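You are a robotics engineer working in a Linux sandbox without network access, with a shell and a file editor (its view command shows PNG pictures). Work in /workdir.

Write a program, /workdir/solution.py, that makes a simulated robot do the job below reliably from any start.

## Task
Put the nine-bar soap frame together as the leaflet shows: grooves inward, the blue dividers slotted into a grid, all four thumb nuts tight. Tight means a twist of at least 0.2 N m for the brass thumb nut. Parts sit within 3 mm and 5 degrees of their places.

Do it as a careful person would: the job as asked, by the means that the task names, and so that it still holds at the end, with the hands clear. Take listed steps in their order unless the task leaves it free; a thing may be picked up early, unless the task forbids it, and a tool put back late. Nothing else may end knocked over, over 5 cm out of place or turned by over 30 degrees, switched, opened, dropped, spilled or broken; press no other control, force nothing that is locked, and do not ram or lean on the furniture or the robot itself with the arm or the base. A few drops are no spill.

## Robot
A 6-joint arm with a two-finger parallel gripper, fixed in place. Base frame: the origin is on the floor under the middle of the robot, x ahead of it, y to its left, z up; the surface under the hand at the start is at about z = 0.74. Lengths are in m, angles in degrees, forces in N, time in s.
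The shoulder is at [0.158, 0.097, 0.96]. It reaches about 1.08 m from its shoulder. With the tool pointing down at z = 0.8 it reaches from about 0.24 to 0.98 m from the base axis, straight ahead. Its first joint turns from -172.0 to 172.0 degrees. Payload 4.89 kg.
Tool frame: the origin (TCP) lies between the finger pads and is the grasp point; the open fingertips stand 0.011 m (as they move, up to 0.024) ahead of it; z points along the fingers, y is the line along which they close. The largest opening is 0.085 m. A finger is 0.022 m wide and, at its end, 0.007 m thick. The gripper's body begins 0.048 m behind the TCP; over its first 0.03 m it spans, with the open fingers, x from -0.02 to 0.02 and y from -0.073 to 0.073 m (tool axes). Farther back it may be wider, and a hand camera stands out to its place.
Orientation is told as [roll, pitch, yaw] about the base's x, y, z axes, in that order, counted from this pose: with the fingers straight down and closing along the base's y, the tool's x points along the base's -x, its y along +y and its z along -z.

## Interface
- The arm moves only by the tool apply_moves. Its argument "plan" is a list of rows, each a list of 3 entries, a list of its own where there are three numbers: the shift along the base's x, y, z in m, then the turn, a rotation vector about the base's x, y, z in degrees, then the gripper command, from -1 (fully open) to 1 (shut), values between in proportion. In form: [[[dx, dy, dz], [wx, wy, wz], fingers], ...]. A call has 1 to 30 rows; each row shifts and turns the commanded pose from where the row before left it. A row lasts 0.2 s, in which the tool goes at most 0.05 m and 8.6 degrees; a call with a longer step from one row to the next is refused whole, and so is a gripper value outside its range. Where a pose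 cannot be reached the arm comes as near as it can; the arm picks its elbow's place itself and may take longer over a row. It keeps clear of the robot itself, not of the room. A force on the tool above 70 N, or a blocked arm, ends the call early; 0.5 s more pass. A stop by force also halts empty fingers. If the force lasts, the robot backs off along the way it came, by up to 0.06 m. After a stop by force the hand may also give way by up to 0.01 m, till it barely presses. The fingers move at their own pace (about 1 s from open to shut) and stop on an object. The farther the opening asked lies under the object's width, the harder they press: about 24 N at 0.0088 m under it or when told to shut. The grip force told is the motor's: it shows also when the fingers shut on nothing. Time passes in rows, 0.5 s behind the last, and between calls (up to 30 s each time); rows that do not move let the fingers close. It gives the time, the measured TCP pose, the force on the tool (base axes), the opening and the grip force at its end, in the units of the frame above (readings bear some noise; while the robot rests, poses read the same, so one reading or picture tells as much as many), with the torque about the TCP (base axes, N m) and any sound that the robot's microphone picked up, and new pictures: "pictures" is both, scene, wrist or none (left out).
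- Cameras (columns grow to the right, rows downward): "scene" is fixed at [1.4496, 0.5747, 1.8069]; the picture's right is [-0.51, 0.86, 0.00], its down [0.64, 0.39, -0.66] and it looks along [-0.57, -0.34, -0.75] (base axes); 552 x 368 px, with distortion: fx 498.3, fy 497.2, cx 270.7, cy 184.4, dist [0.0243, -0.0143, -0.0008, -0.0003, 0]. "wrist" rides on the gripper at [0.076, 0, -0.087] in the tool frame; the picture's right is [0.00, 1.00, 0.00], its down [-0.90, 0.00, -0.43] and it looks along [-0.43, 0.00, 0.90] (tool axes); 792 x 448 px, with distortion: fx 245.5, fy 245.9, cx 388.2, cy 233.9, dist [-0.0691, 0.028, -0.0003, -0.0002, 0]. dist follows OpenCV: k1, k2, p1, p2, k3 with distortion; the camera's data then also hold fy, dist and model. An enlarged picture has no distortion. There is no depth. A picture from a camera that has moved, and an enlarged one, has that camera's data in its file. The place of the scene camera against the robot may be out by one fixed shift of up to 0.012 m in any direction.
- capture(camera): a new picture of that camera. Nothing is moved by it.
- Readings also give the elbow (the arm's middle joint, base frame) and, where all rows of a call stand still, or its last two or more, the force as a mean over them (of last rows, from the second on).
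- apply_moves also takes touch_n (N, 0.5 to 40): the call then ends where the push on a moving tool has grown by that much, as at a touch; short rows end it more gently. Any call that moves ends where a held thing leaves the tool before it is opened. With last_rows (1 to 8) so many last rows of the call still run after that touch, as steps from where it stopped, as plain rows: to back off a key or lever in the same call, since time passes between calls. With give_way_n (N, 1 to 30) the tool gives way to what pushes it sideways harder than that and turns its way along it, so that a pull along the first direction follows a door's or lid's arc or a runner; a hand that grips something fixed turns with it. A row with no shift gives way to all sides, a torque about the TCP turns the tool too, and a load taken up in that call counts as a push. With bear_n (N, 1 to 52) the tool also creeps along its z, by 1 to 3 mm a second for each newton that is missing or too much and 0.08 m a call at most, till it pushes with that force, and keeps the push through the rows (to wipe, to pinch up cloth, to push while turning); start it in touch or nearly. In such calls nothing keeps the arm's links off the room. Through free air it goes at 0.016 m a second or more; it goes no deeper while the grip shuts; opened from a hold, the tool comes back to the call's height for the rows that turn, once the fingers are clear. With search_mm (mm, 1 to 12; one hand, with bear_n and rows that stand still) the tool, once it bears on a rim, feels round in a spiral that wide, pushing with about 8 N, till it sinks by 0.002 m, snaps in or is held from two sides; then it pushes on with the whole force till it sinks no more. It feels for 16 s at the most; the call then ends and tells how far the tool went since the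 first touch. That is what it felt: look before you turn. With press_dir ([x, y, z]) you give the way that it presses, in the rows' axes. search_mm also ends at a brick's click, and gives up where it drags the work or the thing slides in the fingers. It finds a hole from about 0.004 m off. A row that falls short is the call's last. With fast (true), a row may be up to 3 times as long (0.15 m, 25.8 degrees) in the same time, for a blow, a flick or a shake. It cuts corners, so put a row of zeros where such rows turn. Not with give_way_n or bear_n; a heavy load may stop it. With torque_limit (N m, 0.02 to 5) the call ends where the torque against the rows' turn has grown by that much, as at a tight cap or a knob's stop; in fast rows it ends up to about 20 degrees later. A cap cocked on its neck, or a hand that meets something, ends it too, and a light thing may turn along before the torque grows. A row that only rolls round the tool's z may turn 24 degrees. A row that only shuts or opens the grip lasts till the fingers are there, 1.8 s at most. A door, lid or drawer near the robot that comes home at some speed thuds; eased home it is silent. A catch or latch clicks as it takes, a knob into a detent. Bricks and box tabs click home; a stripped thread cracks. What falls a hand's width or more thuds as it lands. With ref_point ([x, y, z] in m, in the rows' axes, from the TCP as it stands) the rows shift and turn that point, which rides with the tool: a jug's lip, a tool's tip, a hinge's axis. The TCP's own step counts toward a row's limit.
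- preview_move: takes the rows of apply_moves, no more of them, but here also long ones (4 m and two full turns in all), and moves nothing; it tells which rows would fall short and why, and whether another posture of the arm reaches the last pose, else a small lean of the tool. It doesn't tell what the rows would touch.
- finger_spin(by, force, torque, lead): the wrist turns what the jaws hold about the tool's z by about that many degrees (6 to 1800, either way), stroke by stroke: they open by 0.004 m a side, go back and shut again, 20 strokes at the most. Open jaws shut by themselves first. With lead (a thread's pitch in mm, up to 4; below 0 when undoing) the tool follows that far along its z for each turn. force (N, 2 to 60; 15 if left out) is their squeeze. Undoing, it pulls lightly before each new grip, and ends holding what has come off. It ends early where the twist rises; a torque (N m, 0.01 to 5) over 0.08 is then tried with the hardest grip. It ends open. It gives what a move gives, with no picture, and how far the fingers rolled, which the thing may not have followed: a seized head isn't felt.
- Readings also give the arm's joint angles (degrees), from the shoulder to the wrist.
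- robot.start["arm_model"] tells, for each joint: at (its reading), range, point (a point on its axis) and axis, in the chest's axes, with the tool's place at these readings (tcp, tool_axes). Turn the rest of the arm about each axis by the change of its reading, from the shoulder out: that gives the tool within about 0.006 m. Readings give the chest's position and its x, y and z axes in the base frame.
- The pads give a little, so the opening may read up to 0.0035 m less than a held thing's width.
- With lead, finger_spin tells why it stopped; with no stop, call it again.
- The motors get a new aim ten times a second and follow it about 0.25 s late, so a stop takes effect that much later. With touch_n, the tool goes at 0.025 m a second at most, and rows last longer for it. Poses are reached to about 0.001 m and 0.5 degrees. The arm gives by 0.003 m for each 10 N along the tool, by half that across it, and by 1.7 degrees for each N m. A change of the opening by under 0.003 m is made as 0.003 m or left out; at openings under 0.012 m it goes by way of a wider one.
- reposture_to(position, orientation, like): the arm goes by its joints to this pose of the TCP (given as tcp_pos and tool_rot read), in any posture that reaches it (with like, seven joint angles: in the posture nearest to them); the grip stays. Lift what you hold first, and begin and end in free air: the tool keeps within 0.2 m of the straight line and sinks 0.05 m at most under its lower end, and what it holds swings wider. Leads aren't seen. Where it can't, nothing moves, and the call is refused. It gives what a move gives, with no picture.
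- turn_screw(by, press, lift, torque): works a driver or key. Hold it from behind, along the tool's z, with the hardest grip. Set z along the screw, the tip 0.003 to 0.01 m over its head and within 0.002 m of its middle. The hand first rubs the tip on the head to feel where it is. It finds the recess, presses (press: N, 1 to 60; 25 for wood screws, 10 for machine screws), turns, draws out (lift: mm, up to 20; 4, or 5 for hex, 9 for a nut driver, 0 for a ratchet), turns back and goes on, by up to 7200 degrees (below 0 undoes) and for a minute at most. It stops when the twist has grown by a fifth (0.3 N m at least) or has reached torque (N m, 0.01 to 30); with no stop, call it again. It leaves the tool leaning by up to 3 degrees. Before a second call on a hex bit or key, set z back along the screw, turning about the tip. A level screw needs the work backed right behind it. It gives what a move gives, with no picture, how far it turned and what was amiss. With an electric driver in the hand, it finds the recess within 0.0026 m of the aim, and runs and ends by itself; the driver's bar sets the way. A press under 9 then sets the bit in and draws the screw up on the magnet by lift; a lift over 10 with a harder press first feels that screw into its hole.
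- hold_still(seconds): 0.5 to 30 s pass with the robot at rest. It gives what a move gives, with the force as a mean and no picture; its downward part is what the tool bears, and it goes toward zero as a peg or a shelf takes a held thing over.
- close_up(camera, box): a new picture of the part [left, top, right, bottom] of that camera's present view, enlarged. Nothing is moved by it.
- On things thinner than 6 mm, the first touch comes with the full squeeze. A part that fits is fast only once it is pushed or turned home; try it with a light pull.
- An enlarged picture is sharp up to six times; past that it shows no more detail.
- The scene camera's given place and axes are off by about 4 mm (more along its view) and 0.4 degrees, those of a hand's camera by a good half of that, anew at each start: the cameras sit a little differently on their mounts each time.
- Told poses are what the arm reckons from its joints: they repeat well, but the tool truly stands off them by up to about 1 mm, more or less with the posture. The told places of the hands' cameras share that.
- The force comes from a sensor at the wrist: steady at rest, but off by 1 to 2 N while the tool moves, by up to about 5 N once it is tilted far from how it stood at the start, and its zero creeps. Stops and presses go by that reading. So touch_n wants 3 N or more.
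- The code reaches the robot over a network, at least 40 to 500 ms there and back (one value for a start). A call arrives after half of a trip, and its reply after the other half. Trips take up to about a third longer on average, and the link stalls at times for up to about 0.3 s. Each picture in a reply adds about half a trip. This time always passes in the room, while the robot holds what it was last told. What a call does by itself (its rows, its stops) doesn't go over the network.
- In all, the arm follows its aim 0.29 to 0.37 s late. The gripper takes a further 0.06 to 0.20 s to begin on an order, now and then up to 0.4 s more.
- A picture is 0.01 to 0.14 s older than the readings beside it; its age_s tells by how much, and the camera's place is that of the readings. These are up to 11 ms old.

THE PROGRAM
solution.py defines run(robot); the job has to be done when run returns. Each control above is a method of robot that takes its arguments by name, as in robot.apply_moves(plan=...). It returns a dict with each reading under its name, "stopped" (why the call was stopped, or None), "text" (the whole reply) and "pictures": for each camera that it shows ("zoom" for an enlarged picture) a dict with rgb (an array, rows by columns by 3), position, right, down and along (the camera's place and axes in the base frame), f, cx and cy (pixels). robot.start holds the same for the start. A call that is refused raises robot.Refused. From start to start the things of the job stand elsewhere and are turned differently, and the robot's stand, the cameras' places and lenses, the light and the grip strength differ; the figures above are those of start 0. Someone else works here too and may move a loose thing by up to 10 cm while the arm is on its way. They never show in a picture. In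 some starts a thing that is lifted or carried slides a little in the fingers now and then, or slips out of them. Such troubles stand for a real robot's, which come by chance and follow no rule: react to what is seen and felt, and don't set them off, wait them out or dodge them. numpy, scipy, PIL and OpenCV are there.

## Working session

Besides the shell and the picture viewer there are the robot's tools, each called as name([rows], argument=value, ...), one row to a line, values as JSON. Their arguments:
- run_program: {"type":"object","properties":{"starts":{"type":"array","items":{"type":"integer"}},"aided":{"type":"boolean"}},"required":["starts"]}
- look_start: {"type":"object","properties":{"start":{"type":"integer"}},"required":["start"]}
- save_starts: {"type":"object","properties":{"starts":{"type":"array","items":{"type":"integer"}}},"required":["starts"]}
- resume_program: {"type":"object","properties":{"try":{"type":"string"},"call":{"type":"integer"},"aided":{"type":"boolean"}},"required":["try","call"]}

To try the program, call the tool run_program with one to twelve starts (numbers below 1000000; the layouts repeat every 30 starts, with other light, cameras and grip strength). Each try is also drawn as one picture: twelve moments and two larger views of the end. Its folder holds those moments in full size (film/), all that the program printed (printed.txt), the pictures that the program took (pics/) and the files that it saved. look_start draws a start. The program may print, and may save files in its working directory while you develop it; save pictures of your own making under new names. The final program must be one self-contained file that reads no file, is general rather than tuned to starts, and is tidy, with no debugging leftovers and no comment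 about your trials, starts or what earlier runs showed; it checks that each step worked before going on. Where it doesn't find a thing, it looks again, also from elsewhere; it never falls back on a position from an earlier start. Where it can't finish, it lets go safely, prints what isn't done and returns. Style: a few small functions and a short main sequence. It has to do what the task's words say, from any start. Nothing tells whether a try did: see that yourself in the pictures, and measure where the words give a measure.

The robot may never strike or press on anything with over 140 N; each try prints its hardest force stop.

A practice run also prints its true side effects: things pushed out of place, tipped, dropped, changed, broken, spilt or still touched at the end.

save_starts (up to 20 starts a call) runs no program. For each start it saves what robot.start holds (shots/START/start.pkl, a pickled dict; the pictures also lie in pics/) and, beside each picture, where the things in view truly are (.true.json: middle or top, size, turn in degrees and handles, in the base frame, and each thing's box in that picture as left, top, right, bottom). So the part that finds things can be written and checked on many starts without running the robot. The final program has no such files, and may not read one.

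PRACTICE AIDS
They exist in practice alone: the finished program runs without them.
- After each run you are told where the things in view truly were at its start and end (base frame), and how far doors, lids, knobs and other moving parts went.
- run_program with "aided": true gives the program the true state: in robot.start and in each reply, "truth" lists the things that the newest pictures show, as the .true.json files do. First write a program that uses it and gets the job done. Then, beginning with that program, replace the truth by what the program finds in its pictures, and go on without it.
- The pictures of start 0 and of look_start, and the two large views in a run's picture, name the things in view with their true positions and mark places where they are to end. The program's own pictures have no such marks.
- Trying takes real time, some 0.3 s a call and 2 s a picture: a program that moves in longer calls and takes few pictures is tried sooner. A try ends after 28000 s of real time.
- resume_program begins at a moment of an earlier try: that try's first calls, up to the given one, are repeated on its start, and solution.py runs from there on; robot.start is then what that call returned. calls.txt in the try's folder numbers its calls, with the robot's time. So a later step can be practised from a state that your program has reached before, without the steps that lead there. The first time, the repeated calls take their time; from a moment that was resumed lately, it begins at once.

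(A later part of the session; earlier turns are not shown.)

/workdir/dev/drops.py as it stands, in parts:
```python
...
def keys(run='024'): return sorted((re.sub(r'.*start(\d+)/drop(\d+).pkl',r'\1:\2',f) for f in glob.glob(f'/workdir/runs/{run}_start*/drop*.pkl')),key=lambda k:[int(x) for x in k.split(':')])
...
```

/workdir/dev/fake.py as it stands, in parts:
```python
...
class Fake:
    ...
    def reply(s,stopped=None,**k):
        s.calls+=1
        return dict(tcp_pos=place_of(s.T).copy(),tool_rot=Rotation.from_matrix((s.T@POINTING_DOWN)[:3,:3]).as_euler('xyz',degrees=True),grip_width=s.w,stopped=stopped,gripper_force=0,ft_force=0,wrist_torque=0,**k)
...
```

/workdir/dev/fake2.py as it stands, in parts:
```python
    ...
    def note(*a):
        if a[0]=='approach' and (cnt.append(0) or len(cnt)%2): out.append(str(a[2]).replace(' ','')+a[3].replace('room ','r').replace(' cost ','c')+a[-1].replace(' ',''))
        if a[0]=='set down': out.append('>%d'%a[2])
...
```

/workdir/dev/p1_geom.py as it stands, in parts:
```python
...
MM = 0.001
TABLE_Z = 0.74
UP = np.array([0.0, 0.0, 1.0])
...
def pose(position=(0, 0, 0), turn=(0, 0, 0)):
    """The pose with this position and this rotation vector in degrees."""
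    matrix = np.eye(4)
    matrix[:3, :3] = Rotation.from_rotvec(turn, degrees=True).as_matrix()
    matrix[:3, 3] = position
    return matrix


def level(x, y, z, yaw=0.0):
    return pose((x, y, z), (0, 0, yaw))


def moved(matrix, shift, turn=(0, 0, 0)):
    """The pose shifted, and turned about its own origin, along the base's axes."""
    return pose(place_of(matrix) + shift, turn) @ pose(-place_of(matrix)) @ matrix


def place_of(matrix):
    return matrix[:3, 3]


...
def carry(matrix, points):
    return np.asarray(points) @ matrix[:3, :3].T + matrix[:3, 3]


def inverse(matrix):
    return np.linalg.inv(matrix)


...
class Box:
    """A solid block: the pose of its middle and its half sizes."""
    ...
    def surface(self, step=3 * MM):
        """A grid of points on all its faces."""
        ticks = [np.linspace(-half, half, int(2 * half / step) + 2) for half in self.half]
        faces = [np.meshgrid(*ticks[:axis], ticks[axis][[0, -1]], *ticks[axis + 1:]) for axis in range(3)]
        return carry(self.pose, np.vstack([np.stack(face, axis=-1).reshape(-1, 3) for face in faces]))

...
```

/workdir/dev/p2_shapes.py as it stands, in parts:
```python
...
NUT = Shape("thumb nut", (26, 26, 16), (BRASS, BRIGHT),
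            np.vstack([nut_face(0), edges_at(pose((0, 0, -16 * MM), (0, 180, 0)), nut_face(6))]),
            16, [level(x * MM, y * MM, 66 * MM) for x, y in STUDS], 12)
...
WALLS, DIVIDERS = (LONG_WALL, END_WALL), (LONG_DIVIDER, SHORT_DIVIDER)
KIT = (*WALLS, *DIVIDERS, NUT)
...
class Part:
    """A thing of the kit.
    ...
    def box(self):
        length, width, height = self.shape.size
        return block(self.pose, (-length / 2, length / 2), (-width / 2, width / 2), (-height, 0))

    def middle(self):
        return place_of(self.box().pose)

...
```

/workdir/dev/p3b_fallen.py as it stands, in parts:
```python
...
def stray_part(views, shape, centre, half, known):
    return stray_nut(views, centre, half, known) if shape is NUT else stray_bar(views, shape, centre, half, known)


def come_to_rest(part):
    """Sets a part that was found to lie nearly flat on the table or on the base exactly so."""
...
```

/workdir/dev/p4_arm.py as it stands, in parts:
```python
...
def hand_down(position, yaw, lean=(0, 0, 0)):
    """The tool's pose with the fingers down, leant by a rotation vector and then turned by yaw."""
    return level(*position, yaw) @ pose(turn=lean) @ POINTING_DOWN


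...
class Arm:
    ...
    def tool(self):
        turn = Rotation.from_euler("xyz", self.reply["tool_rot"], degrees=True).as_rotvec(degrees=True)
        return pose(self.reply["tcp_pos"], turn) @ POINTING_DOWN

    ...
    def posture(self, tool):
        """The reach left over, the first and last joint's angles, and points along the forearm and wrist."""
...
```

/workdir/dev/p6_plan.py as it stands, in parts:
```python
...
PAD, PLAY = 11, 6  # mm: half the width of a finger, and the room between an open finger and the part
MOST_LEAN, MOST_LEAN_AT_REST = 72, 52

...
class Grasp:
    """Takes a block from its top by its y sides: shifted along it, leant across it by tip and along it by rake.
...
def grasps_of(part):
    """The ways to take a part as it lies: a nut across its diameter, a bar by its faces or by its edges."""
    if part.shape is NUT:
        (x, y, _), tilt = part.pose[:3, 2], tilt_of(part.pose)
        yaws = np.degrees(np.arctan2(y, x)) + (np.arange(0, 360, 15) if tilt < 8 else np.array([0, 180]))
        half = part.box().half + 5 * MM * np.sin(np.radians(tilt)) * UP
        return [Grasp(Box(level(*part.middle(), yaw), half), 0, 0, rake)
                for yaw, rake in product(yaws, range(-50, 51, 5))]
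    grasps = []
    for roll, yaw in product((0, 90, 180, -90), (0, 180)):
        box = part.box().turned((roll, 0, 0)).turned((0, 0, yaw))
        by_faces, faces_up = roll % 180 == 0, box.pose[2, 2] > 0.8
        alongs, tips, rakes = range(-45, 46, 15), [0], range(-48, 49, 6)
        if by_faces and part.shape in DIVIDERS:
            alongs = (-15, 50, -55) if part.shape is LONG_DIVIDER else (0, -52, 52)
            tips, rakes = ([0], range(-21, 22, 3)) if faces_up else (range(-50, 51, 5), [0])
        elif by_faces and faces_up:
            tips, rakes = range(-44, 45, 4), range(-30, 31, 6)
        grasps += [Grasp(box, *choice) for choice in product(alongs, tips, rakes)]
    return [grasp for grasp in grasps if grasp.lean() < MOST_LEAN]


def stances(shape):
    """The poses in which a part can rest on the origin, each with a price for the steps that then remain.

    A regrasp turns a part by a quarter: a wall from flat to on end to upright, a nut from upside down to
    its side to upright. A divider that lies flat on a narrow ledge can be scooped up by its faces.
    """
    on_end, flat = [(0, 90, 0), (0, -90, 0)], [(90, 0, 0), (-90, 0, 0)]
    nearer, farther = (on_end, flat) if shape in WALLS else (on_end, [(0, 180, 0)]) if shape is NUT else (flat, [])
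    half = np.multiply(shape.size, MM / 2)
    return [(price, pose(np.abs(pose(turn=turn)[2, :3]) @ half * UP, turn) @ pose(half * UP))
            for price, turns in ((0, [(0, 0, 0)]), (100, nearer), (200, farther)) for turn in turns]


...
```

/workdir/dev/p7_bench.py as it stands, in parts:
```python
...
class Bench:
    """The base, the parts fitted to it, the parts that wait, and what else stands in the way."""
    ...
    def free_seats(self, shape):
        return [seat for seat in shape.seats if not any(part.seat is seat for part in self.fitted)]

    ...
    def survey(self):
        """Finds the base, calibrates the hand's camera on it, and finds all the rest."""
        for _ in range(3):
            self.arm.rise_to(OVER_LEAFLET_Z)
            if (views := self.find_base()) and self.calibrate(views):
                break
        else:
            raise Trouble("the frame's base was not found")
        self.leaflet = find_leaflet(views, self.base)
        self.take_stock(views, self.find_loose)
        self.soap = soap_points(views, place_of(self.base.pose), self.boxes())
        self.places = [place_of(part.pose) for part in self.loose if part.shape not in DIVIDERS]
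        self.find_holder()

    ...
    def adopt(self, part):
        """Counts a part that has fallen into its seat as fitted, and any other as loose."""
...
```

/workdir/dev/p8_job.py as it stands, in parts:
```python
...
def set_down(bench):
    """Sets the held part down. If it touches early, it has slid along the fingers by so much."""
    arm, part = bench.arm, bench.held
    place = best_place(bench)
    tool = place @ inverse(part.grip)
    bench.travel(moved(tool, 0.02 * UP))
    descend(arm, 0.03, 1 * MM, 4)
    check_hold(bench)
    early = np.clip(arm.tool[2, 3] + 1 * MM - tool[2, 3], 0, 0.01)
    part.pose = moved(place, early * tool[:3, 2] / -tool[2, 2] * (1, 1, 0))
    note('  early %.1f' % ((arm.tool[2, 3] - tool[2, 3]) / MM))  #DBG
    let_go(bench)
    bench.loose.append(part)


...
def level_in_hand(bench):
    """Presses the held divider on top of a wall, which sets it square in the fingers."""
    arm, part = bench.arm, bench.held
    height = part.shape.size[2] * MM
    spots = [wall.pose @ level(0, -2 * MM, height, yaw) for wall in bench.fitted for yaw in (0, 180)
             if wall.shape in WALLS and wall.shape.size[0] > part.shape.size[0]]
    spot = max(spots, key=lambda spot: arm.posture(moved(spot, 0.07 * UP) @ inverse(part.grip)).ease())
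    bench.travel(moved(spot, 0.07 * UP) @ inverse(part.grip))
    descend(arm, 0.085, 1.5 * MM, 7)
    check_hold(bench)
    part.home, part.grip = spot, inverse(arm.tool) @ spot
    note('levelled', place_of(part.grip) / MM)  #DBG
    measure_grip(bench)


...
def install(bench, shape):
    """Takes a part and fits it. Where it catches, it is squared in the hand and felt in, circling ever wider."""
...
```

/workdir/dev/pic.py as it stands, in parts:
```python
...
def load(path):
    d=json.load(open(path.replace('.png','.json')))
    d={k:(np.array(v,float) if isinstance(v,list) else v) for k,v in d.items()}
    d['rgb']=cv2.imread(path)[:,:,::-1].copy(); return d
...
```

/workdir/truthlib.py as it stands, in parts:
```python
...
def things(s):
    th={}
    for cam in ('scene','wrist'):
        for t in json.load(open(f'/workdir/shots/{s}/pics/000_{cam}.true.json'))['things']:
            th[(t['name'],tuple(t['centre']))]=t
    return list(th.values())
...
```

```bash
cd /workdir/dev; cat fake.py; echo ------; cat fake2.py; echo ------; cat x_log.py; echo ------; cat x_drop.py; echo -----; cat build.py; cat ../lg.sh
```

```text
import sys; sys.path.insert(0,'..')
import lib; from lib import *; from truthlib import *
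from multiprocessing import Pool
NAMES={'long wall':LONG_WALL,'end wall':END_WALL,'long divider strip':LONG_DIVIDER,'short divider strip':SHORT_DIVIDER,'brass thumb nut':NUT,'frame base':BASE}
LEAF={1:(.759,-.294,173),4:(.789,-.287,173),6:(.788,-.346,-179),7:(.829,-.302,-176),9:(.884,-.478,180)}
class Fake:
    class Refused(Exception): pass
    def __init__(s,k):
        s.start=start(k); s.r=dict(s.start); s.T=Arm(s).tool; s.t=0; s.worst={}; s.bench=None; s.calls=0
    def reply(s,stopped=None,**k):
        s.calls+=1
        return dict(tcp_pos=place_of(s.T).copy(),tool_rot=Rotation.from_matrix((s.T@POINTING_DOWN)[:3,:3]).as_euler('xyz',degrees=True),grip_width=s.w,stopped=stopped,gripper_force=0,ft_force=0,wrist_torque=0,**k)
    def rec(s,key,v,tag):
        if v<s.worst.get(key,(9,))[0]: s.worst[key]=(v,tag)
    def apply_moves(s,plan,**o):
        assert 1<=len(plan)<=30
        b=s.bench; fn=[f.name for f in __import__('traceback').extract_stack()]; tag=[f for f in fn if f in('approach','pick','take','hover','set_down','inspect','screw_down','survey','press_home','level_in_hand','lower_wall','lower_divider','lower_nut','let_go','withdraw','start_afresh','complete')][-1]
        for sh,tu,g in plan:
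            assert np.linalg.norm(sh)<=.05 and np.linalg.norm(tu)<=8.6,(sh,tu)
            s.T=moved(s.T,sh,tu); s.t+=.2
            s.w=.0425*(1-g)
            if g==1 and (b.held or tag=='take'): s.w=b.held.width if b.held else s.part.width
            p=b.arm.posture(s.T); s.rec('slack',p.slack,tag); s.rec('roll',(172-abs(p.roll))/1000,tag)
            pts=carry(s.T,hand_points(s.w))
            if s.leaf:
                s.rec('leaf',s.leaf.distance(pts).min(),tag); s.rec('leaflink',s.leaf.distance(p.links).min()-LINK_RADIUS,tag)
            if b.held:
                h=Part(b.held.shape,s.T@b.held.grip); hp=h.corners(0,(0,-h.shape.size[2])); hp=np.vstack([through([hp[i],hp[j]],.01) for i,j in((1,5),(3,7),(1,3),(5,7))])
                if s.leaf: s.rec('leafheld',s.leaf.distance(hp).min(),tag+' '+h.shape.name)
                for o_ in b.loose: s.rec('held-loose',o_.box().distance(hp).min(),tag+' '+h.shape.name)
                if 'travel' in fn:
                    for o_ in b.fitted: s.rec('held-fitted',o_.box().distance(hp).min(),tag+' '+h.shape.name)
            if 'travel' in fn:
                for o_ in b.loose+b.fitted: s.rec('hand',o_.box().distance(pts).min(),tag)
        s.t+=.9
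        return s.reply()
    def finger_spin(s,**k): s.w=.039; s.w=.039; return s.reply('rose to the torque asked',**{'fingers rolled':0,'strokes':0})
    def capture(s,camera): return s.start
    def close_up(s,camera,box):
        assert box[2]>box[0] and box[3]>box[1] and min(box)>=0 and box[2]<=792 and box[3]<=448,box
        c=s.T@s.bench.eye.seat; s.t+=.3
        return {'pictures':{'zoom':dict(rgb=np.zeros((8,8,3)),position=c[:3,3],right=c[:3,0],down=c[:3,1],along=c[:3,2],f=300,cx=4,cy=4)}}
def job(k):
    th=things(k); R=Fake(k); out=[]
    def parts(shape): return [Part(shape,level(*t['centre'][:2],TABLE_Z+shape.rest*MM,t['yaw'])) for t in th if NAMES.get(t['name']) is shape]
    L=[(*t['centre'][:2],t['yaw']) for t in th if t['name']=='leaflet'] or ([LEAF[k]] if k in LEAF else [])
    face=pose(turn=(LEAFLET_SLOPE,0,0))@pose((0,LEAFLET.size[1]*MM/2,0))
    leaf=[Part(LEAFLET,level(x,y,TABLE_Z,yaw)@pose((0,-.0965,0))@face) for x,y,yaw in L]; R.leaf=leaf[0].box() if leaf else None
    lib.fit=lib.match_of=lambda *a,**k:np.ones(2); lib.mottle=lambda *a:0; lib.find_leaflet=lambda *a:leaf; lib.soap_points=lambda *a:np.zeros((0,3))
    lib.search=lambda views,shape,*a,**k:[(1,p) for p in parts(shape)]
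    def note(*a):
        if a[0]=='approach' and (n.append(0) or len(n)%2): out.append('%s%s'%(a[1][0]+a[1].split()[1][0],'' if not any(a[2]) or 'div' in a[1] and not a[2][2] and a[2][0] in (0,-15) else str(a[2]).replace(' ','')+a[3].replace('room ','r').replace(' cost ','c')))
        if a[0] in('dragged','  high'): out.append(str(a[:2]))
    n=[]
    lib.note=note; lib.print=lambda *a:None if 'together' in a[0] else out.append(' '.join(map(str,a))[:80])
    B=lib.Bench; pk=lib.take
    def bench(r): R.bench=B(r); R.w=.03; return R.bench
    def pick(b,part,g): R.part=part; pk(b,part,g)
    lib.Bench=bench; lib.take=pick
    try: lib.run(R)
    finally: lib.Bench=B; lib.take=pk
    return '%d t=%.0f n=%d %s\n      %s'%(k,R.t,R.calls,' '.join(out)[:330],' '.join('%s %.0f(%s)'%(a,v/MM,t) for a,(v,t) in R.worst.items() if v<{'slack':.003,'roll':.002}.get(a,.008)))
if __name__=='__main__':
    for o in Pool(2).imap(job,[int(a) for a in sys.argv[1:]] or range(30)): print(o.rstrip(),flush=True)
------
# dry run of recoveries: one part of the given shape lies at a random spot along its way
import sys,time; from fake import *
def case(a):
    k,si,seed=a; shape=KIT[si]; rng=np.random.default_rng([k,si,seed]); th=things(k); R=Fake(k); out=[]; t0=time.process_time()
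    def parts(shape): return [Part(shape,level(*t['centre'][:2],TABLE_Z+shape.rest*MM,t['yaw'])) for t in th if NAMES.get(t['name']) is shape]
    L=[(*t['centre'][:2],t['yaw']) for t in th if t['name']=='leaflet'] or ([LEAF[k]] if k in LEAF else [])
    face=pose(turn=(LEAFLET_SLOPE,0,0))@pose((0,LEAFLET.size[1]*MM/2,0))
    leaf=[Part(LEAFLET,level(x,y,TABLE_Z,yaw)@pose((0,-.0965,0))@face) for x,y,yaw in L]; R.leaf=leaf[0].box() if leaf else None
    lib.fit=lib.match_of=lambda *a,**k:np.ones(2)
    b=R.bench=Bench(R); R.w=.03; b.base=parts(BASE)[0]; b.leaflet=leaf; b.loose=[p for s in KIT for p in parts(s)]
    b.places=[place_of(p.pose) for p in b.loose if p.shape not in DIVIDERS]; b.find_holder()
    if k==9 and si>1: b.base.pose=b.base.pose@pose((-.043*np.sign(b.base.pose[0,0]),0,0))
    b.loose.sort(key=lambda p:np.linalg.norm(p.middle()-b.arm.shoulder))
    n=int(rng.integers(len(shape.seats)))
    for s in KIT[:si+1]:
        for seat in [s.seats[i] for i in rng.permutation(len(s.seats))][:n if s is shape else 9]:
            p=b.waiting(s)[0]; b.loose.remove(p); p.seat=seat; p.pose=b.base.pose@seat; b.fitted.append(p)
    p=b.waiting(shape)[0]; A=p.pose; B=b.base.pose@b.free_seats(shape)[0]
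    for _ in range(300):
        u=rng.random(); xy=((1-u)*place_of(A)+u*place_of(B))[:2]+rng.normal(0,.03 if shape is NUT else .02,2)
        yaw=yaw_of(A)+u*wrapped(yaw_of(B)-yaw_of(A),180)+rng.normal(0,8) if shape is not NUT else rng.random()*360
        st=stances(shape); stance=st[rng.integers(len(st))][1] if shape is NUT else st[-1-rng.integers(2)][1]
        inb=np.all(np.abs(carry(inverse(b.base.pose),(*xy,0))[:2])<(.145,.1))
        p.pose=level(*xy,TABLE_Z+.016*inb+.0005,yaw)@stance; pts=p.box().surface(.004)
        studs=carry(b.base.pose,[(x*MM,y*MM,.002) for x,y in STUDS])
        if all(o.box().distance(pts).min()>0 for o in b.frame+b.loose+b.leaflet+b.holder if o is not p) and p.box().distance(studs).min()>.003 and not(shape is NUT and np.all(np.abs(carry(inverse(b.base.pose),(*xy,0))[:2])<(.11,.09))): break
    else: return None
    p.pose=moved(p.pose,-.0005*UP)
    desc='%d %s n%d u%.2f %s up%s r%.2f'%(k,shape.name,n,u,'base' if inb else 'table',np.round(p.pose[2,:3]).astype(int),np.linalg.norm((p.middle()-b.arm.shoulder)[:2]))
    cnt=[]
    def note(*a):
        if a[0]=='approach' and (cnt.append(0) or len(cnt)%2): out.append(str(a[2]).replace(' ','')+a[3].replace('room ','r').replace(' cost ','c')+a[-1].replace(' ',''))
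        if a[0]=='set down': out.append('>%d'%a[2])
    lib.note=note; pk=lib.take
    def take(b,part,g): R.part=part; pk(b,part,g)
    lib.take=take
    def complete():
        while b.free_seats(shape): install(b,shape)
    R.T=b.arm.aim=hand_down((*place_of(b.base.pose)[:2],1.08),b.arm.posture(hand_down(place_of(b.base.pose),0)).swing); b.arm.reply=R.reply()
    try: complete(); res='ok  '
    except Trouble as t: res='FAIL'; out.append(str(t))
    finally: lib.take=pk
    return '%s %s: %s | %s %.0fs'%(res,desc,' '.join(o for o in out if not re.match(r'\((0|-15),0,0\)r\d+c\dw',o))[:200],' '.join('%s %.0f(%s)'%(a,v/MM,t) for a,(v,t) in R.worst.items() if v<{'slack':.002,'roll':.002}.get(a,.004)),time.process_time()-t0)
if __name__=='__main__':
    si=int(sys.argv[1]); seed=int(sys.argv[2])
    for o in Pool(2).imap(case,[(int(k),si,seed) for k in sys.argv[3:] or range(0,30,2)]):
        if o: print(o,flush=True)
------
import time as _time
np.set_printoptions(precision=2, suppress=True, linewidth=200, legacy='1.25')
_log = open('log.txt', 'w'); _calls = open('replies.txt', 'w'); _n = [0]
def note(*a): print('[%d]' % _n[0], *a, file=_log, flush=True)
def show(T): return '%s yaw %.2f' % (np.round(place_of(T) * 1000, 1), yaw_of(T))
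class _Logged:
    def __init__(self, robot):
        self._r = robot; self.start = robot.start; self.Refused = robot.Refused; self._last = robot.start; self._known = []; self._truth(robot.start, True)
    def _truth(self, r, quiet=False):
        th = r.get('truth')
        if not th: return
        th = th if isinstance(th, list) else th['things']; l = self._last
        R = Rotation.from_euler('xyz', l['tool_rot'], degrees=True).as_matrix() @ np.diag([-1, 1, -1])
        for t in th:
            c = np.array(t['centre']); rel = (c - l['tcp_pos']) @ R * 1000
            if l['gripper_force'] > 5 and l['grip_width'] > .001 and np.linalg.norm(rel) < 70 and abs(rel[1]) < 4 and 'base' not in t['name']:
                note('  TRUE held', t['name'], 'top', np.round(rel - (0, 0, t['size'][2] * 500), 0), 'tilt', t['tilt'], 'tool', l['tool_rot'], 'z', t['foot_top_z'])
            elif not any(k[0] == t['name'] and np.linalg.norm(k[1] - c) < .003 for k in self._known):
                self._known.append((t['name'], c))
                if not quiet: note('  TRUE new', t['name'], t['centre'], t['yaw'], 'tilt', t['tilt'], t['foot_top_z'])
    def __getattr__(self, name):
        def call(**k):
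            r = getattr(self._r, name)(**k); _n[0] += 1
            print('[%d]' % _n[0], name, {a: b for a, b in k.items() if a != 'plan'}, len(k.get('plan', ())), 'cpu %.0f' % _time.process_time(), r['text'].replace('\n', ' | '), file=_calls, flush=True)
            if 'tcp_pos' in r: self._last = r
            if r.get('stopped') and 'as much as was asked' not in r['stopped'] and name != 'finger_spin': note('STOP', r['stopped'][:160], r.get('tcp_pos'), r.get('grip_width'))
            if 'sound' in r['text'].lower() or 'thud' in r['text']: note('SOUND', [x for x in r['text'].split('\n') if 'sound' in x.lower() or 'thud' in x])
            self._truth(r)
            return r
        return call
_run = run
def run(robot): _run(_Logged(robot))
------
import os, pickle
def _pack(v): return dict(image=v.image.astype(np.uint8), told=v.told, mount=v.mount, focal=v.focal, centre=v.centre, blockers=[(b.pose, b.half) for b in v.blockers])
def _parts(ps): return [(p.shape.name, p.pose, None if p.seat is None else [s is p.seat for s in p.shape.seats].index(True)) for p in ps]
def _drop(bench, shape, rng, k, spy):
    arm = bench.arm
    seat = get_ready(bench, shape); part = bench.held
    goal = arm.within_reach(moved(bench.seat_pose(shape, seat), (shape.entry * MM + 0.02) * UP) @ inverse(part.grip))
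    follow = arm.follow
    def cut(poses, **o):
        n = int(rng.integers(0, len(poses) - 1)); poses = (poses + 3 * poses[-1:])[:n + 3]
        follow(poses, n * [0] + 3 * [(shape.size[1] + 3) * MM]); return 'dropped'
    arm.follow = cut
    try: bench.travel(goal)
    except Trouble: pass
    del arm.follow
    arm.robot.hold_still(seconds=1.0)
    bench.held = None; at = place_of(arm.tool); arm.opening = 0
    arm.rise_to(OVER_LEAFLET_Z)
    swing = arm.posture(hand_down(at, 0)).swing
    out = dict(shape=shape.name, at=at, wide=[], near=[], close=[], truth={}, frame=_parts(bench.frame), loose=_parts(bench.loose), leaflet=_parts(bench.leaflet), holder=_parts(bench.holder), soap=bench.soap, shoulder=arm.shoulder)
    for yaw in (90, 0, -90):
        bench.travel(arm.within_reach(hand_down((*at[:2], OVER_LEAFLET_Z), swing + yaw)))
        out['wide'].append(_pack(bench.look()))
        for t in spy['truth']: out['truth'][t['name'], tuple(t['centre'])] = t
        new = [t for t in out['truth'].values() if shape.name in t['name'] and all(np.linalg.norm(np.array(t['centre']) - c) > .004 for c in spy['old'])
               and all(np.linalg.norm(np.array(t['centre'])[:2] - place_of(p.pose)[:2]) > .004 for p in bench.loose + bench.fitted)]
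        if shape is not NUT: out['near'].append(_pack(bench.look(np.array([(at[0] + x, at[1] + y, .76) for x in (-.2, .2) for y in (-.2, .2)]))))
        if new:
            c = np.array(new[0]['centre']); r = shape.size[0] * MM * .55 + .01
            out['close'].append(_pack(bench.look(np.array([c + (x, y, 0) for x in (-r, r) for y in (-r, r)]))))
    out['new'] = new
    spy['old'] += [np.array(t['centre']) for t in new]
    note('DROP', k, shape.name, 'at', at, [(t['centre'], t['yaw'], t['tilt'], t['foot_top_z']) for t in new])
    pickle.dump(out, open(f'drop{k}.pkl', 'wb'))
def run(robot):
    import re as _re
    s = int(_re.search(r'start(\d+)', os.getcwd())[1]) if 'start' in os.getcwd() else int(abs(robot.start['tcp_pos'][0]) * 1e4)
    note('cwd', os.getcwd(), s)
    robot = _Logged(robot); spy = dict(truth=[], old=[]); rng = np.random.default_rng(s + 5)
    tr = robot._truth
    def truth(r, quiet=False):
        th = r.get('truth')
        if th: spy['truth'] = th if isinstance(th, list) else th['things']
        tr(r, quiet)
    robot._truth = truth
    bench = Bench(robot); bench.survey()
    key = round(robot.start['tcp_pos'][0], 3)
    built = ROLES.get(key, 0); k = 0
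    for shape in KIT[:built]:
        try: complete(bench, shape)
        except Trouble as t: note('GAVE UP', t); return
    for shape in {0: KIT[:2], 1: KIT[1:2], 2: KIT[2:4], 3: KIT[3:4]}[built] + (NUT,):
        for _ in range(min(len(bench.waiting(shape)), 3)):
            try:
                if shape is not NUT and shape is not KIT[built]:
                    bench.seat_pose = lambda shape, seat: bench.base.pose @ seat
                _drop(bench, shape, rng, k, spy); k += 1
            except Trouble as t:
                note('TROUBLE', t); bench.held = None; bench.arm.set_opening(.04); bench.arm.rise_to(1.0)
                bench.loose = [p for p in bench.loose if p is not spy.get('p')]
ROLES = {0.458: 0, 0.374: 0, 0.465: 0, 0.373: 1, 0.436: 1, 0.457: 1, 0.551: 2, 0.483: 2, 0.524: 2, 0.544: 3, 0.571: 3, -0.057: 2}
-----
import glob,sys,os
d=os.path.dirname(os.path.abspath(__file__))
src=''.join(open(f).read() for f in sorted(glob.glob(d+'/p[0-9]*.py'))).rstrip('\n')+'\n'
if len(sys.argv)==1: src=''.join(l for l in src.splitlines(True) if '#DBG' not in l)
for extra in sys.argv[1:]: src+='\n\n'+open(os.path.join(d,extra)).read()
compile(src,'solution.py','exec')
open(d+'/../solution.py','w').write(src); print(len(src.splitlines()),'lines')
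#!/bin/bash
# lg.sh run [from-call] [to-call] [width] : compact log
f=$(ls -d /workdir/runs/$1/ | head -1)log.txt
awk -v a=${2:-0} -v b=${3:-99999} '{n=substr($1,2)+0; if(n>=a&&n<=b)print}' $f | grep -v -E "search|^\[[0-9]+\]     |lifted|soap" | sed -E 's/ +/ /g; s/\[ /[/g; s/ \]/]/g' | awk '{k=$0; sub(/^\[[0-9]+\]/,"",k); if(k!=p)print; p=k}' | cut -c1-${4:-170}
```

```bash
cd /workdir/dev; cp -r /workdir/dev /tmp/dev_bak_ctx7
python3 - <<'E'
import re
s=open('p6_plan.py').read()
s=s.replace("MOST_LEAN, MOST_LEAN_AT_REST = 72, 52","MOST_LEAN, MOST_LEAN_AT_REST = 72, 62")
s=s.replace("""        return [Grasp(Box(level(*part.middle(), yaw), half), 0, 0, rake)
                for yaw, rake in product(yaws, range(-50, 51, 5))]""","""        return [Grasp(Box(level(*part.middle(), yaw), half), along, 0, rake)
                for yaw, along, rake in product(yaws, (0,) if tilt < 8 else (-8, 0, 8), range(-60, 61, 5))]""")
s=s.replace("""    half = np.multiply(shape.size, MM / 2)
    return [(price, pose(np.abs(pose(turn=turn)[2, :3]) @ half * UP, turn) @ pose(half * UP))
            for price, turns in ((0, [(0, 0, 0)]), (100, nearer), (200, farther)) for turn in turns]""","""    half, found = np.multiply(shape.size, MM / 2), []
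    for price, turns in ((0, [(0, 0, 0)]), (100, nearer), (200, farther)):
        drop = 3.4 * MM * (shape is NUT and price == 100)
        found += [(price, pose((np.abs(pose(turn=turn)[2, :3]) @ half + drop) * UP, turn) @ pose(half * UP))
                  for turn in turns]
    return found""")
s=s.replace("""    its side to upright. A divider that lies flat on a narrow ledge can be scooped up by its faces.""","""    its side, where it is let go just over the table, to upright. A divider that lies flat on a narrow ledge
    can be scooped up by its faces.""")
open('p6_plan.py','w').write(s)
s=open('p8_job.py').read()
s=s.replace("""    note('  early %.1f' % ((arm.tool[2, 3] - tool[2, 3]) / MM))  #DBG
""","""    note('  early %.1f' % ((arm.tool[2, 3] - tool[2, 3]) / MM))  #DBG
    come_to_rest(part)
""")
open('p8_job.py','w').write(s)
s=open('fake2.py').read()
s=s.replace("    p.pose=moved(p.pose,-.0005*UP)\n","    p.pose=moved(p.pose,-.0005*UP); p.pose=moved(p.pose,-(p.box().surface()[:,2].min()-TABLE_Z-.016*inb)*UP)\n")
open('fake2.py','w').write(s)
E
time python3 fake2.py 4 0 2>&1 | cut -c1-260
```

```text
ok   0 thumb nut n1 u0.94 table up[ 0  0 -1] r0.77: (0,0,0)r7c214w26 >347 (0,0,-35)r9c145w26 >166 (8,0,55)r9c35w26 >49 |  34s
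ok   2 thumb nut n3 u0.05 table up[-1  0  0] r0.82: (8,0,55)r9c35w26 >47 |  2s
ok   4 thumb nut n1 u0.06 table up[0 0 1] r0.69:  |  2s
ok   6 thumb nut n0 u0.11 table up[ 0  0 -1] r0.58: (0,0,-35)r9c145w26 >170 (8,0,55)r9c35w26 >47 |  16s
ok   8 thumb nut n2 u0.00 table up[0 0 1] r0.64: (0,0,-5)r9c5w26 |  2s
ok   10 thumb nut n1 u0.40 table up[-1  0  0] r0.50: (0,0,0)r9c114w26 >133 (8,0,55)r9c35w26 >47 |  6s
ok   12 thumb nut n0 u0.05 table up[1 0 0] r0.43: (8,0,55)r9c35w26 >47 |  5s
ok   14 thumb nut n0 u0.84 table up[ 0  0 -1] r0.74: (0,0,60)r3c179w26 >221 (0,0,0)r9c114w26 >133 (8,0,55)r9c35w26 >49 |  17s
ok   16 thumb nut n2 u0.31 table up[0 0 1] r0.50:  |  1s
ok   18 thumb nut n3 u0.24 table up[-1  0  0] r0.70: (-8,0,-35)r9c47w26 >46 |  1s
ok   20 thumb nut n1 u0.38 table up[0 0 1] r0.67:  |  2s
ok   22 thumb nut n1 u0.02 table up[0 0 1] r0.61:  |  2s
ok   24 thumb nut n2 u0.45 table up[0 0 1] r0.61: (0,0,5)r9c5w26 |  1s
ok   26 thumb nut n3 u0.11 table up[-1  0  0] r0.87: (0,0,0)r9c114w26 >133 (8,0,55)r9c35w26 >49 |  4s
ok   28 thumb nut n0 u0.48 base up[1 0 0] r0.48: (8,0,10)r3c160w26 >133 (8,0,55)r9c35w26 >47 |  9s
real	0m55.074s
user	1m44.299s
sys	0m0.256s
```

```bash
cd /workdir/dev; cat drops.py; cat t11.py; cat lib.py
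```

```text
from lib import *
import pickle
SH={s.name:s for s in (*KIT,BASE,LEAFLET,HOLDER)}
def unpack(d):
    v=View.__new__(View); v.image=d['image'].astype(np.float32); v.told=d['told']; v.mount=d['mount']; v.focal=d['focal']; v.centre=d['centre']; v.lens=np.zeros(5); v.blockers=[Box(*b) for b in d['blockers']]; return v
def mk(ps): return [Part(SH[n],p,seat=None if s is None else SH[n].seats[s]) for n,p,s in ps]
def drop(key,run='024'):
    s,k=key.split(':'); d=pickle.load(open(f'/workdir/runs/{run}_start{s}/drop{k}.pkl','rb'))
    for n in ('wide','near','close'): d[n]=[unpack(x) for x in d[n]]
    for n in ('frame','loose','leaflet','holder'): d[n]=mk(d[n])
    d['shape']=SH[d['shape']]; d['key']=key; return d
def keys(run='024'): return sorted((re.sub(r'.*start(\d+)/drop(\d+).pkl',r'\1:\2',f) for f in glob.glob(f'/workdir/runs/{run}_start*/drop*.pkl')),key=lambda k:[int(x) for x in k.split(':')])
def label(im,t):
    im=np.ascontiguousarray(im.astype(np.uint8)); cv2.putText(im,t,(3,16),0,.55,(255,0,0),2); return im
def fitin(im,w,h):
    s=min(w/im.shape[1],h/im.shape[0]); return cv2.resize(im,None,fx=s,fy=s,interpolation=cv2.INTER_AREA)
if __name__=='__main__':
    ims={True:[],False:[]}
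    for k in keys():
        d=drop(k); v=(d['close'] or d['wide'])[len(d['close'] or d['wide'])//2]
        ims[d['shape'] is NUT].append(label(fitin(v.image,330,250) if d['shape'] is not NUT else fitin(v.image,260,160),k))
    savem(ims[False],'/workdir/pics/m1.png',5); savem(ims[True],'/workdir/pics/m2.png',6)
from drops import *
import time, lib, sys
from multiprocessing import Pool
def job(k):
    d=drop(k); shape=d['shape']; t=time.process_time(); out=[]
    lib.note=lambda *a: out.append(' '.join(map(str,a)))
    known=d['frame'][1:]+d['loose']+d['leaflet']
    tr=[t for t in d['truth'].values() if shape.name in t['name']]
    if not d['new'] or len(d['close'])<3: return k+' no close',None
    c=np.array(d['new'][0]['centre'])
    # earlier strays of this run count as known
    for t_ in tr:
        if np.linalg.norm(t_['centre']-c)>.004 and shape is NUT: known.append(Part(NUT,pose(np.add(t_['centre'],(0,0,.008)))))
    s=''
    if shape is NUT:
        g=brass_spot(d['wide'],d['at'],.4,known); s='wide %s'%(g is not None and np.round((g-c)/MM))
    p=stray_part(d['close'],shape,c+(.005,-.005,0),.05,known)
    if not p: return '%s NONE %s'%(k,out),None
    e0=np.round((p.middle()-c)/MM,1); come_to_rest(p)
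    return '%s %s %.0fs %s err %s>%s tilt %.0f/%d %s'%(k,shape.name,time.process_time()-t,s,e0,np.round((p.middle()-c)/MM,1),np.degrees(np.arccos(np.clip(p.pose[2,2],-1,1))),d['new'][0]['tilt'],' | '.join(out)),label(fitin(overlay(d['close'][1],[p],[k_.box() for k_ in known],sc=1,reach=1.3*MM),400,300),k)
if __name__=='__main__':
    ks=sys.argv[2:] or [k for k in keys() if (drop(k)['shape'] is NUT)==(sys.argv[1]=='nut') and k!='6:3']
    ims=[]
    for o,im in Pool(2).imap(job,ks):
        print(o,flush=True)
        if im is not None: ims.append(im)
    savem(ims,cols=5)
import glob,os
_d=os.path.dirname(os.path.abspath(__file__))
exec(''.join(open(f).read() for f in sorted(glob.glob(_d+'/p[0-9]*.py'))))
from pic import load,save,rect,ax
def overlay(view,parts,others=(),sc=2,reach=0.7*MM):
    im=cv2.resize(view.image.astype(np.uint8),None,fx=sc,fy=sc,interpolation=cv2.INTER_CUBIC)
    for p in parts:
        oth=[*others,*(o.box() for o in parts if o is not p)]
        _,px,_=seen_edges(view,p,oth)
        if len(px)==0: continue
        m,w,*_=edge_equations(view,p,oth,reach)
        for q,ww in zip(px,w):
            cv2.circle(im,tuple(np.round(((q+.5)*sc-.5)*16).astype(int)),20,(0,255,0) if ww>.2 else (255,0,0),-1,cv2.LINE_AA,4)
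    return im
def show(T): return '%s yaw %.2f rp %s'%(np.round(place_of(T)*1000,2),yaw_of(T),np.round(turn_of(level(0,0,0,-yaw_of(T))@T)[:2],2))
def rectv(v,T,axes,xr,yr,ppm,grid=5):
    xs=np.arange(xr[0],xr[1],1/ppm); ys=np.arange(yr[0],yr[1],1/ppm)
    P=carry(T,xs[None,:,None]*np.array(axes[0])/1000+ys[:,None,None]*np.array(axes[1])/1000)
    uv=v.pixels(P).astype(np.float32)
    im=cv2.remap(v.image.astype(np.uint8),uv[...,0],uv[...,1],cv2.INTER_CUBIC)
    for x in range(int(np.ceil(xr[0]/grid))*grid,int(xr[1]),grid):
        u=int(round((x-xr[0])*ppm)); cv2.line(im,(u,0),(u,8),(255,0,0),1); cv2.putText(im,str(x),(u-8,20),0,.35,(255,0,0),1)
    for y in range(int(np.ceil(yr[0]/grid))*grid,int(yr[1]),grid):
        u=int(round((y-yr[0])*ppm)); cv2.line(im,(0,u),(8,u),(255,0,0),1); cv2.putText(im,str(y),(10,u+4),0,.35,(255,0,0),1)
    return im
np.set_printoptions(precision=2,suppress=True,linewidth=200)
def note(*a): print(*a)
SEAT=np.eye(4); SEAT[:3,:3]=Rotation.from_matrix(np.array([[0,1,0],[-.9,0,-.43],[-.43,0,.9]]).T).as_matrix(); SEAT[:3,3]=(.076,0,-.087)
def runviews(run,nums,opening=.03):
    fs=sorted(glob.glob(_d+f'/../runs/{run}/pics/*zoom.png'))
    vs=[View(load(fs[k])) for k in nums]
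    for v in vs: v.blockers=hand_blocks(v.told@inverse(SEAT),opening)
    return vs
def savem(ims,path='/workdir/pics/m.png',cols=2):
    h=max(i.shape[0] for i in ims); w=max(i.shape[1] for i in ims); rows=-(-len(ims)//cols)
    out=np.zeros((rows*h,cols*w,3),np.uint8)
    for k,i in enumerate(ims): out[k//cols*h:k//cols*h+i.shape[0],k%cols*w:k%cols*w+i.shape[1]]=i
    cv2.imwrite(path,out[...,::-1])
```

```bash
cd /workdir/dev; cat > t13.py <<'E'
# caches what the finder makes of each injected drop
from drops import *
import lib
from multiprocessing import Pool
def job(k):
    d=drop(k); shape=d['shape']; lib.note=lambda *a:0
    known=d['frame'][1:]+d['loose']+d['leaflet']
    if not d['new'] or len(d['close'])<3: return k,None
    c=np.array(d['new'][0]['centre'])
    for t_ in [t for t in d['truth'].values() if shape.name in t['name']]:
        if np.linalg.norm(t_['centre']-c)>.004 and shape is NUT: known.append(Part(NUT,pose(np.add(t_['centre'],(0,0,.008)))))
    p=stray_part(d['close'],shape,c+(.005,-.005,0),.05,known)
    if p: come_to_rest(p)
    return k,p and p.pose
if __name__=='__main__':
    pickle.dump(dict(Pool(2).map(job,keys())),open('found024.pkl','wb'))
E
cat > fake3.py <<'E'
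# dry run of the recoveries from the injected drops of run 024
import sys,time; from fake import *; from drops import drop,keys,pickle
FOUND=pickle.load(open('found024.pkl','rb'))
def case(key):
    if FOUND[key] is None: return key+' not found'
    d=drop(key); k=int(key.split(':')[0]); shape=d['shape']; R=Fake(k); out=[]; t0=time.process_time()
    lib.fit=lib.match_of=lambda *a,**k:np.ones(2)
    b=R.bench=Bench(R); R.w=.03; b.base=d['frame'][0]; b.fitted=d['frame'][1:]; b.leaflet=d['leaflet']; b.loose=d['loose']; b.holder=d['holder']; b.soap=d['soap']
    R.leaf=b.leaflet[0].box() if b.leaflet else None
    b.places=[np.array(t['centre']) for t in things(k) if 'wall' in t['name'] or 'nut' in t['name']]
    for s in KIT[:KIT.index(shape)]:
        for seat in b.free_seats(s):
            b.fitted.append(Part(s,b.base.pose@seat,seat=seat))
        b.loose=[p for p in b.loose if p.shape is not s]
    b.loose=[p for p in b.loose if p.shape is not shape or shape in DIVIDERS]
    p=Part(shape,FOUND[key]); cnt=[]
    def note(*a):
        if a[0]=='approach' and (cnt.append(0) or len(cnt)%2): out.append(str(a[2]).replace(' ','')+a[3].replace('room ','r').replace(' cost ','c')+a[-1].replace(' ',''))
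        if a[0]=='set down': out.append('>%d'%a[2])
        if a[0]=='levelled': out.append('L')
    lib.note=note; pk=lib.take; b.adopt(p)
    desc='%s %s at%s up%s r%.2f'%(key,shape.name,np.round(carry(inverse(b.base.pose),p.middle())/MM).astype(int),np.round(p.pose[2,:3],1),np.linalg.norm((p.middle()-b.arm.shoulder)[:2]))
    if p.seat is not None: return 'seat '+desc
    def take(b,part,g): R.part=part; pk(b,part,g)
    lib.take=take
    R.T=b.arm.aim=hand_down((*place_of(b.base.pose)[:2],1.08),b.arm.posture(hand_down(place_of(b.base.pose),0)).swing); b.arm.reply=R.reply()
    try:
        while p.seat is None and b.free_seats(shape): install(b,shape)
        res='ok  '
    except Trouble as t: res='FAIL'; out.append(str(t)[:24])
    finally: lib.take=pk
    return '%s %s: %s | %s %.0fs'%(res,desc,' '.join(o for o in out if not re.match(r'\((0|-15),0,0\)r\d+c\dw',o))[:200],' '.join('%s %.0f(%s)'%(a,v/MM,t) for a,(v,t) in R.worst.items() if v<{'slack':.002,'roll':.002}.get(a,.004)),time.process_time()-t0)
if __name__=='__main__':
    for o in Pool(2).imap(case,sys.argv[1:] or keys()): print(o,flush=True)
E
time python3 t13.py; time python3 fake3.py 2>&1 | sed -E 's/ +/ /g' | cut -c1-230
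```

```text
ok 0:0 long wall at[-97 28 46] up[ 0.1 -0. 1. ] r0.73: >1 | 1s
ok 0:1 end wall at[101 10 7] up[-0. -1. 0.] r0.54: (0,0,36)r9c145w50 >132 (0,0,-30)r201c31w15 >1 | 13s
ok 0:2 end wall at[255 197 -8] up[ 0. 1. -0.] r0.38: (15,0,30)r6c152w50 >132 (0,0,-30)r201c31w15 >1 | 11s
ok 0:3 thumb nut at[197 80 -3] up[-0. -0.4 -0.9] r0.43: (0,0,-10)r2c182w26 >146 (-8,0,-30)r9c47w26 >38 | 7s
FAIL 0:4 thumb nut at[165 -53 -1] up[-0.8 -0.6 -0. ] r0.49: no thumb nut is to be se | 1s
ok 0:5 thumb nut at[129 -57 23] up[-0. 0. 1.] r0.53: (0,0,0)r2c50w26 | 4s
FAIL 6:0 long wall at[187 -34 -6] up[-0. -1. 0.] r0.92: no long wall is to be se | 0s
FAIL 6:1 long wall at[291 -1 -6] up[ 0. -1. 0.] r1.03: no long wall is to be se | 0s
ok 6:2 end wall at[-68 -1 8] up[ 0. 1. -0.] r0.67: (0,0,30)r9c145w50 >133 (0,0,36)r13c32w15 >1 | 10s
ok 6:3 end wall at[-68 -1 8] up[ 0. -1. 0.] r0.67: (0,0,30)r9c145w50 >133 (0,0,-30)r201c32w15 >1 | 10s
FAIL 6:4 thumb nut at[101 11 8] up[ 0. -0. 1.] r0.84: no thumb nut is to be se | 4s
FAIL 6:5 thumb nut at[126 -14 8] up[0. 0. 1.] r0.86: no thumb nut is to be se | 4s
FAIL 6:6 thumb nut at[ 62 -24 8] up[-0. -0. 1.] r0.80: no thumb nut is to be se | 5s
ok 9:0 long divider at[-197 2 25] up[-0. 0. 1.] r0.56: (-55,0,0)r5c30w3 | held-loose -1(take long divider) 2s
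ok 9:1 long divider at[-8 24 59] up[-0.3 -0. 1. ] r0.74: L | 0s
FAIL 9:2 short divider at[-234 -1 25] up[-0. -0. 1.] r0.53: no short divider is to b | 1s
ok 9:3 thumb nut at[ 58 123 -8] up[-0. 0. 1.] r0.80: (0,0,-10)r6c10w26 | 1s
ok 9:4 thumb nut at[-159 162 -8] up[-0. 0. 1.] r0.59: | 0s
ok 9:5 thumb nut at[-106 146 -8] up[-0. 0. -1.] r0.64: (0,0,-30)r9c145w26 >158 (8,0,55)r9c35w26 >50 | 8s
ok 12:0 end wall at[-127 -3 32] up[0.3 0.9 0. ] r0.54: (0,0,48)r16c137w50 >132 (0,0,36)r13c31w15 >1 | 4s
ok 12:1 end wall at[-83 -11 51] up[0.3 0. 0.9] r0.58: >1 | 1s
ok 12:2 thumb nut at[ 50 150 -8] up[-0. -0. 1.] r0.74: | 1s
ok 16:0 end wall at[-122 -152 -9] up[-0. -1. -0.] r0.78: (45,0,48)r2c193w50 >133 (0,0,-18)r203c31w15 >0 | 7s
ok 16:1 end wall at[-69 -2 49] up[ 0.3 -0.1 0.9] r0.63: >0 | 1s
ok 16:2 thumb nut at[143 143 -8] up[-0. -0. -1.] r0.51: (0,0,-35)r9c145w26 >169 (8,0,55)r9c35w26 >46 | 9s
ok 16:3 thumb nut at[212 -11 -8] up[-0. -0. 1.] r0.68: | 1s
FAIL 16:4 thumb nut at[-51 49 8] up[0. 0. 1.] r0.57: no thumb nut is to be se | 5s
ok 18:0 long divider at[-189 -59 25] up[-0. 0. 1.] r0.85: | 0s
ok 18:1 short divider at[-182 -87 24] up[-0. -0. 1.] r0.87: | 0s
ok 18:2 thumb nut at[-49 133 -9] up[-0. 0. 1.] r0.62: | 0s
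ok 18:3 thumb nut at[ 58 118 -9] up[-0. -0. -1.] r0.57: (0,0,-30)r5c157w26 >161 (8,0,55)r9c35w26 >47 | 11s
ok 18:4 thumb nut at[ 11 166 -9] up[-0. -0. 1.] r0.56: | 1s
ok 19:0 long wall at[128 23 25] up[-0. 0. 1.] r0.59: | 0s
ok 19:1 long wall at[219 48 -6] up[-0. -1. 0.] r0.56: (0,0,48)r9c145w50 >132 (0,0,30)r312c31w20 >0 | 11s
ok 19:2 end wall at[-116 -28 7] up[-0. 1. -0.] r0.72: (0,0,42)r9c145w50 >132 (0,0,36)r13c31w15 >0 | 12s
ok 19:3 end wall at[ 106 -114 5] up[-0.1 1. -0.2] r0.73: (45,0,30)r3c192w50 >132 (0,0,36)r13c31w15 >0 | 6s
ok 19:4 thumb nut at[143 135 0] up[-0.7 0.6 -0.3] r0.48: (8,0,30)r8c144w26 >147 (8,0,45)r9c47w26 >133 (8,0,55)r9c35w26 >47 | 13s
ok 19:5 thumb nut at[-97 119 -8] up[0. 0. 1.] r0.58: (0,0,10)r5c18w26 | 2s
ok 25:0 end wall at[-251 -111 -9] up[ 0. -1. -0.] r0.47: (-30,0,0)r8c220w50 >350 (0,0,30)r7c146w50 >133 (0,0,36)r13c31w15 >1 | 15s
FAIL 25:1 end wall at[-33 -35 7] up[0. 1. 0.] r0.68: no end wall is to be see | 1s
ok 25:2 thumb nut at[ 93 -151 -4] up[-0. 0.6 0.8] r0.82: (8,0,5)r12c14w26 >40 | 2s
FAIL 25:3 thumb nut at[-52 61 8] up[-0. -0. 1.] r0.66: no thumb nut is to be se | 5s
ok 25:4 thumb nut at[ 41 121 -8] up[ 0. 0. -1.] r0.76: (0,0,-30)r5c160w26 >160 (-8,0,-35)r9c47w26 >47 | 11s
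ok 27:0 long divider at[-2 26 58] up[ 0.2 -0. 1. ] r0.75: L | 0s
ok 27:1 long divider at[-199 -11 10] up[ 0. -1. 0.] r0.55: (0,0,0)r3c290w64 >148 (-15,35,0)r9c47w3 L | 11s
27:2 not found
ok 27:3 short divider at[-174 13 34] up[ 0.3 -1. 0.1] r0.57: (0,0,0)r18c256w64 >146 (0,-45,0)r10c46w3 L | 25s
real	3m0.819s
user	4m42.538s
sys	0m39.173s

real	2m12.313s
user	3m58.725s
sys	0m0.616s
```

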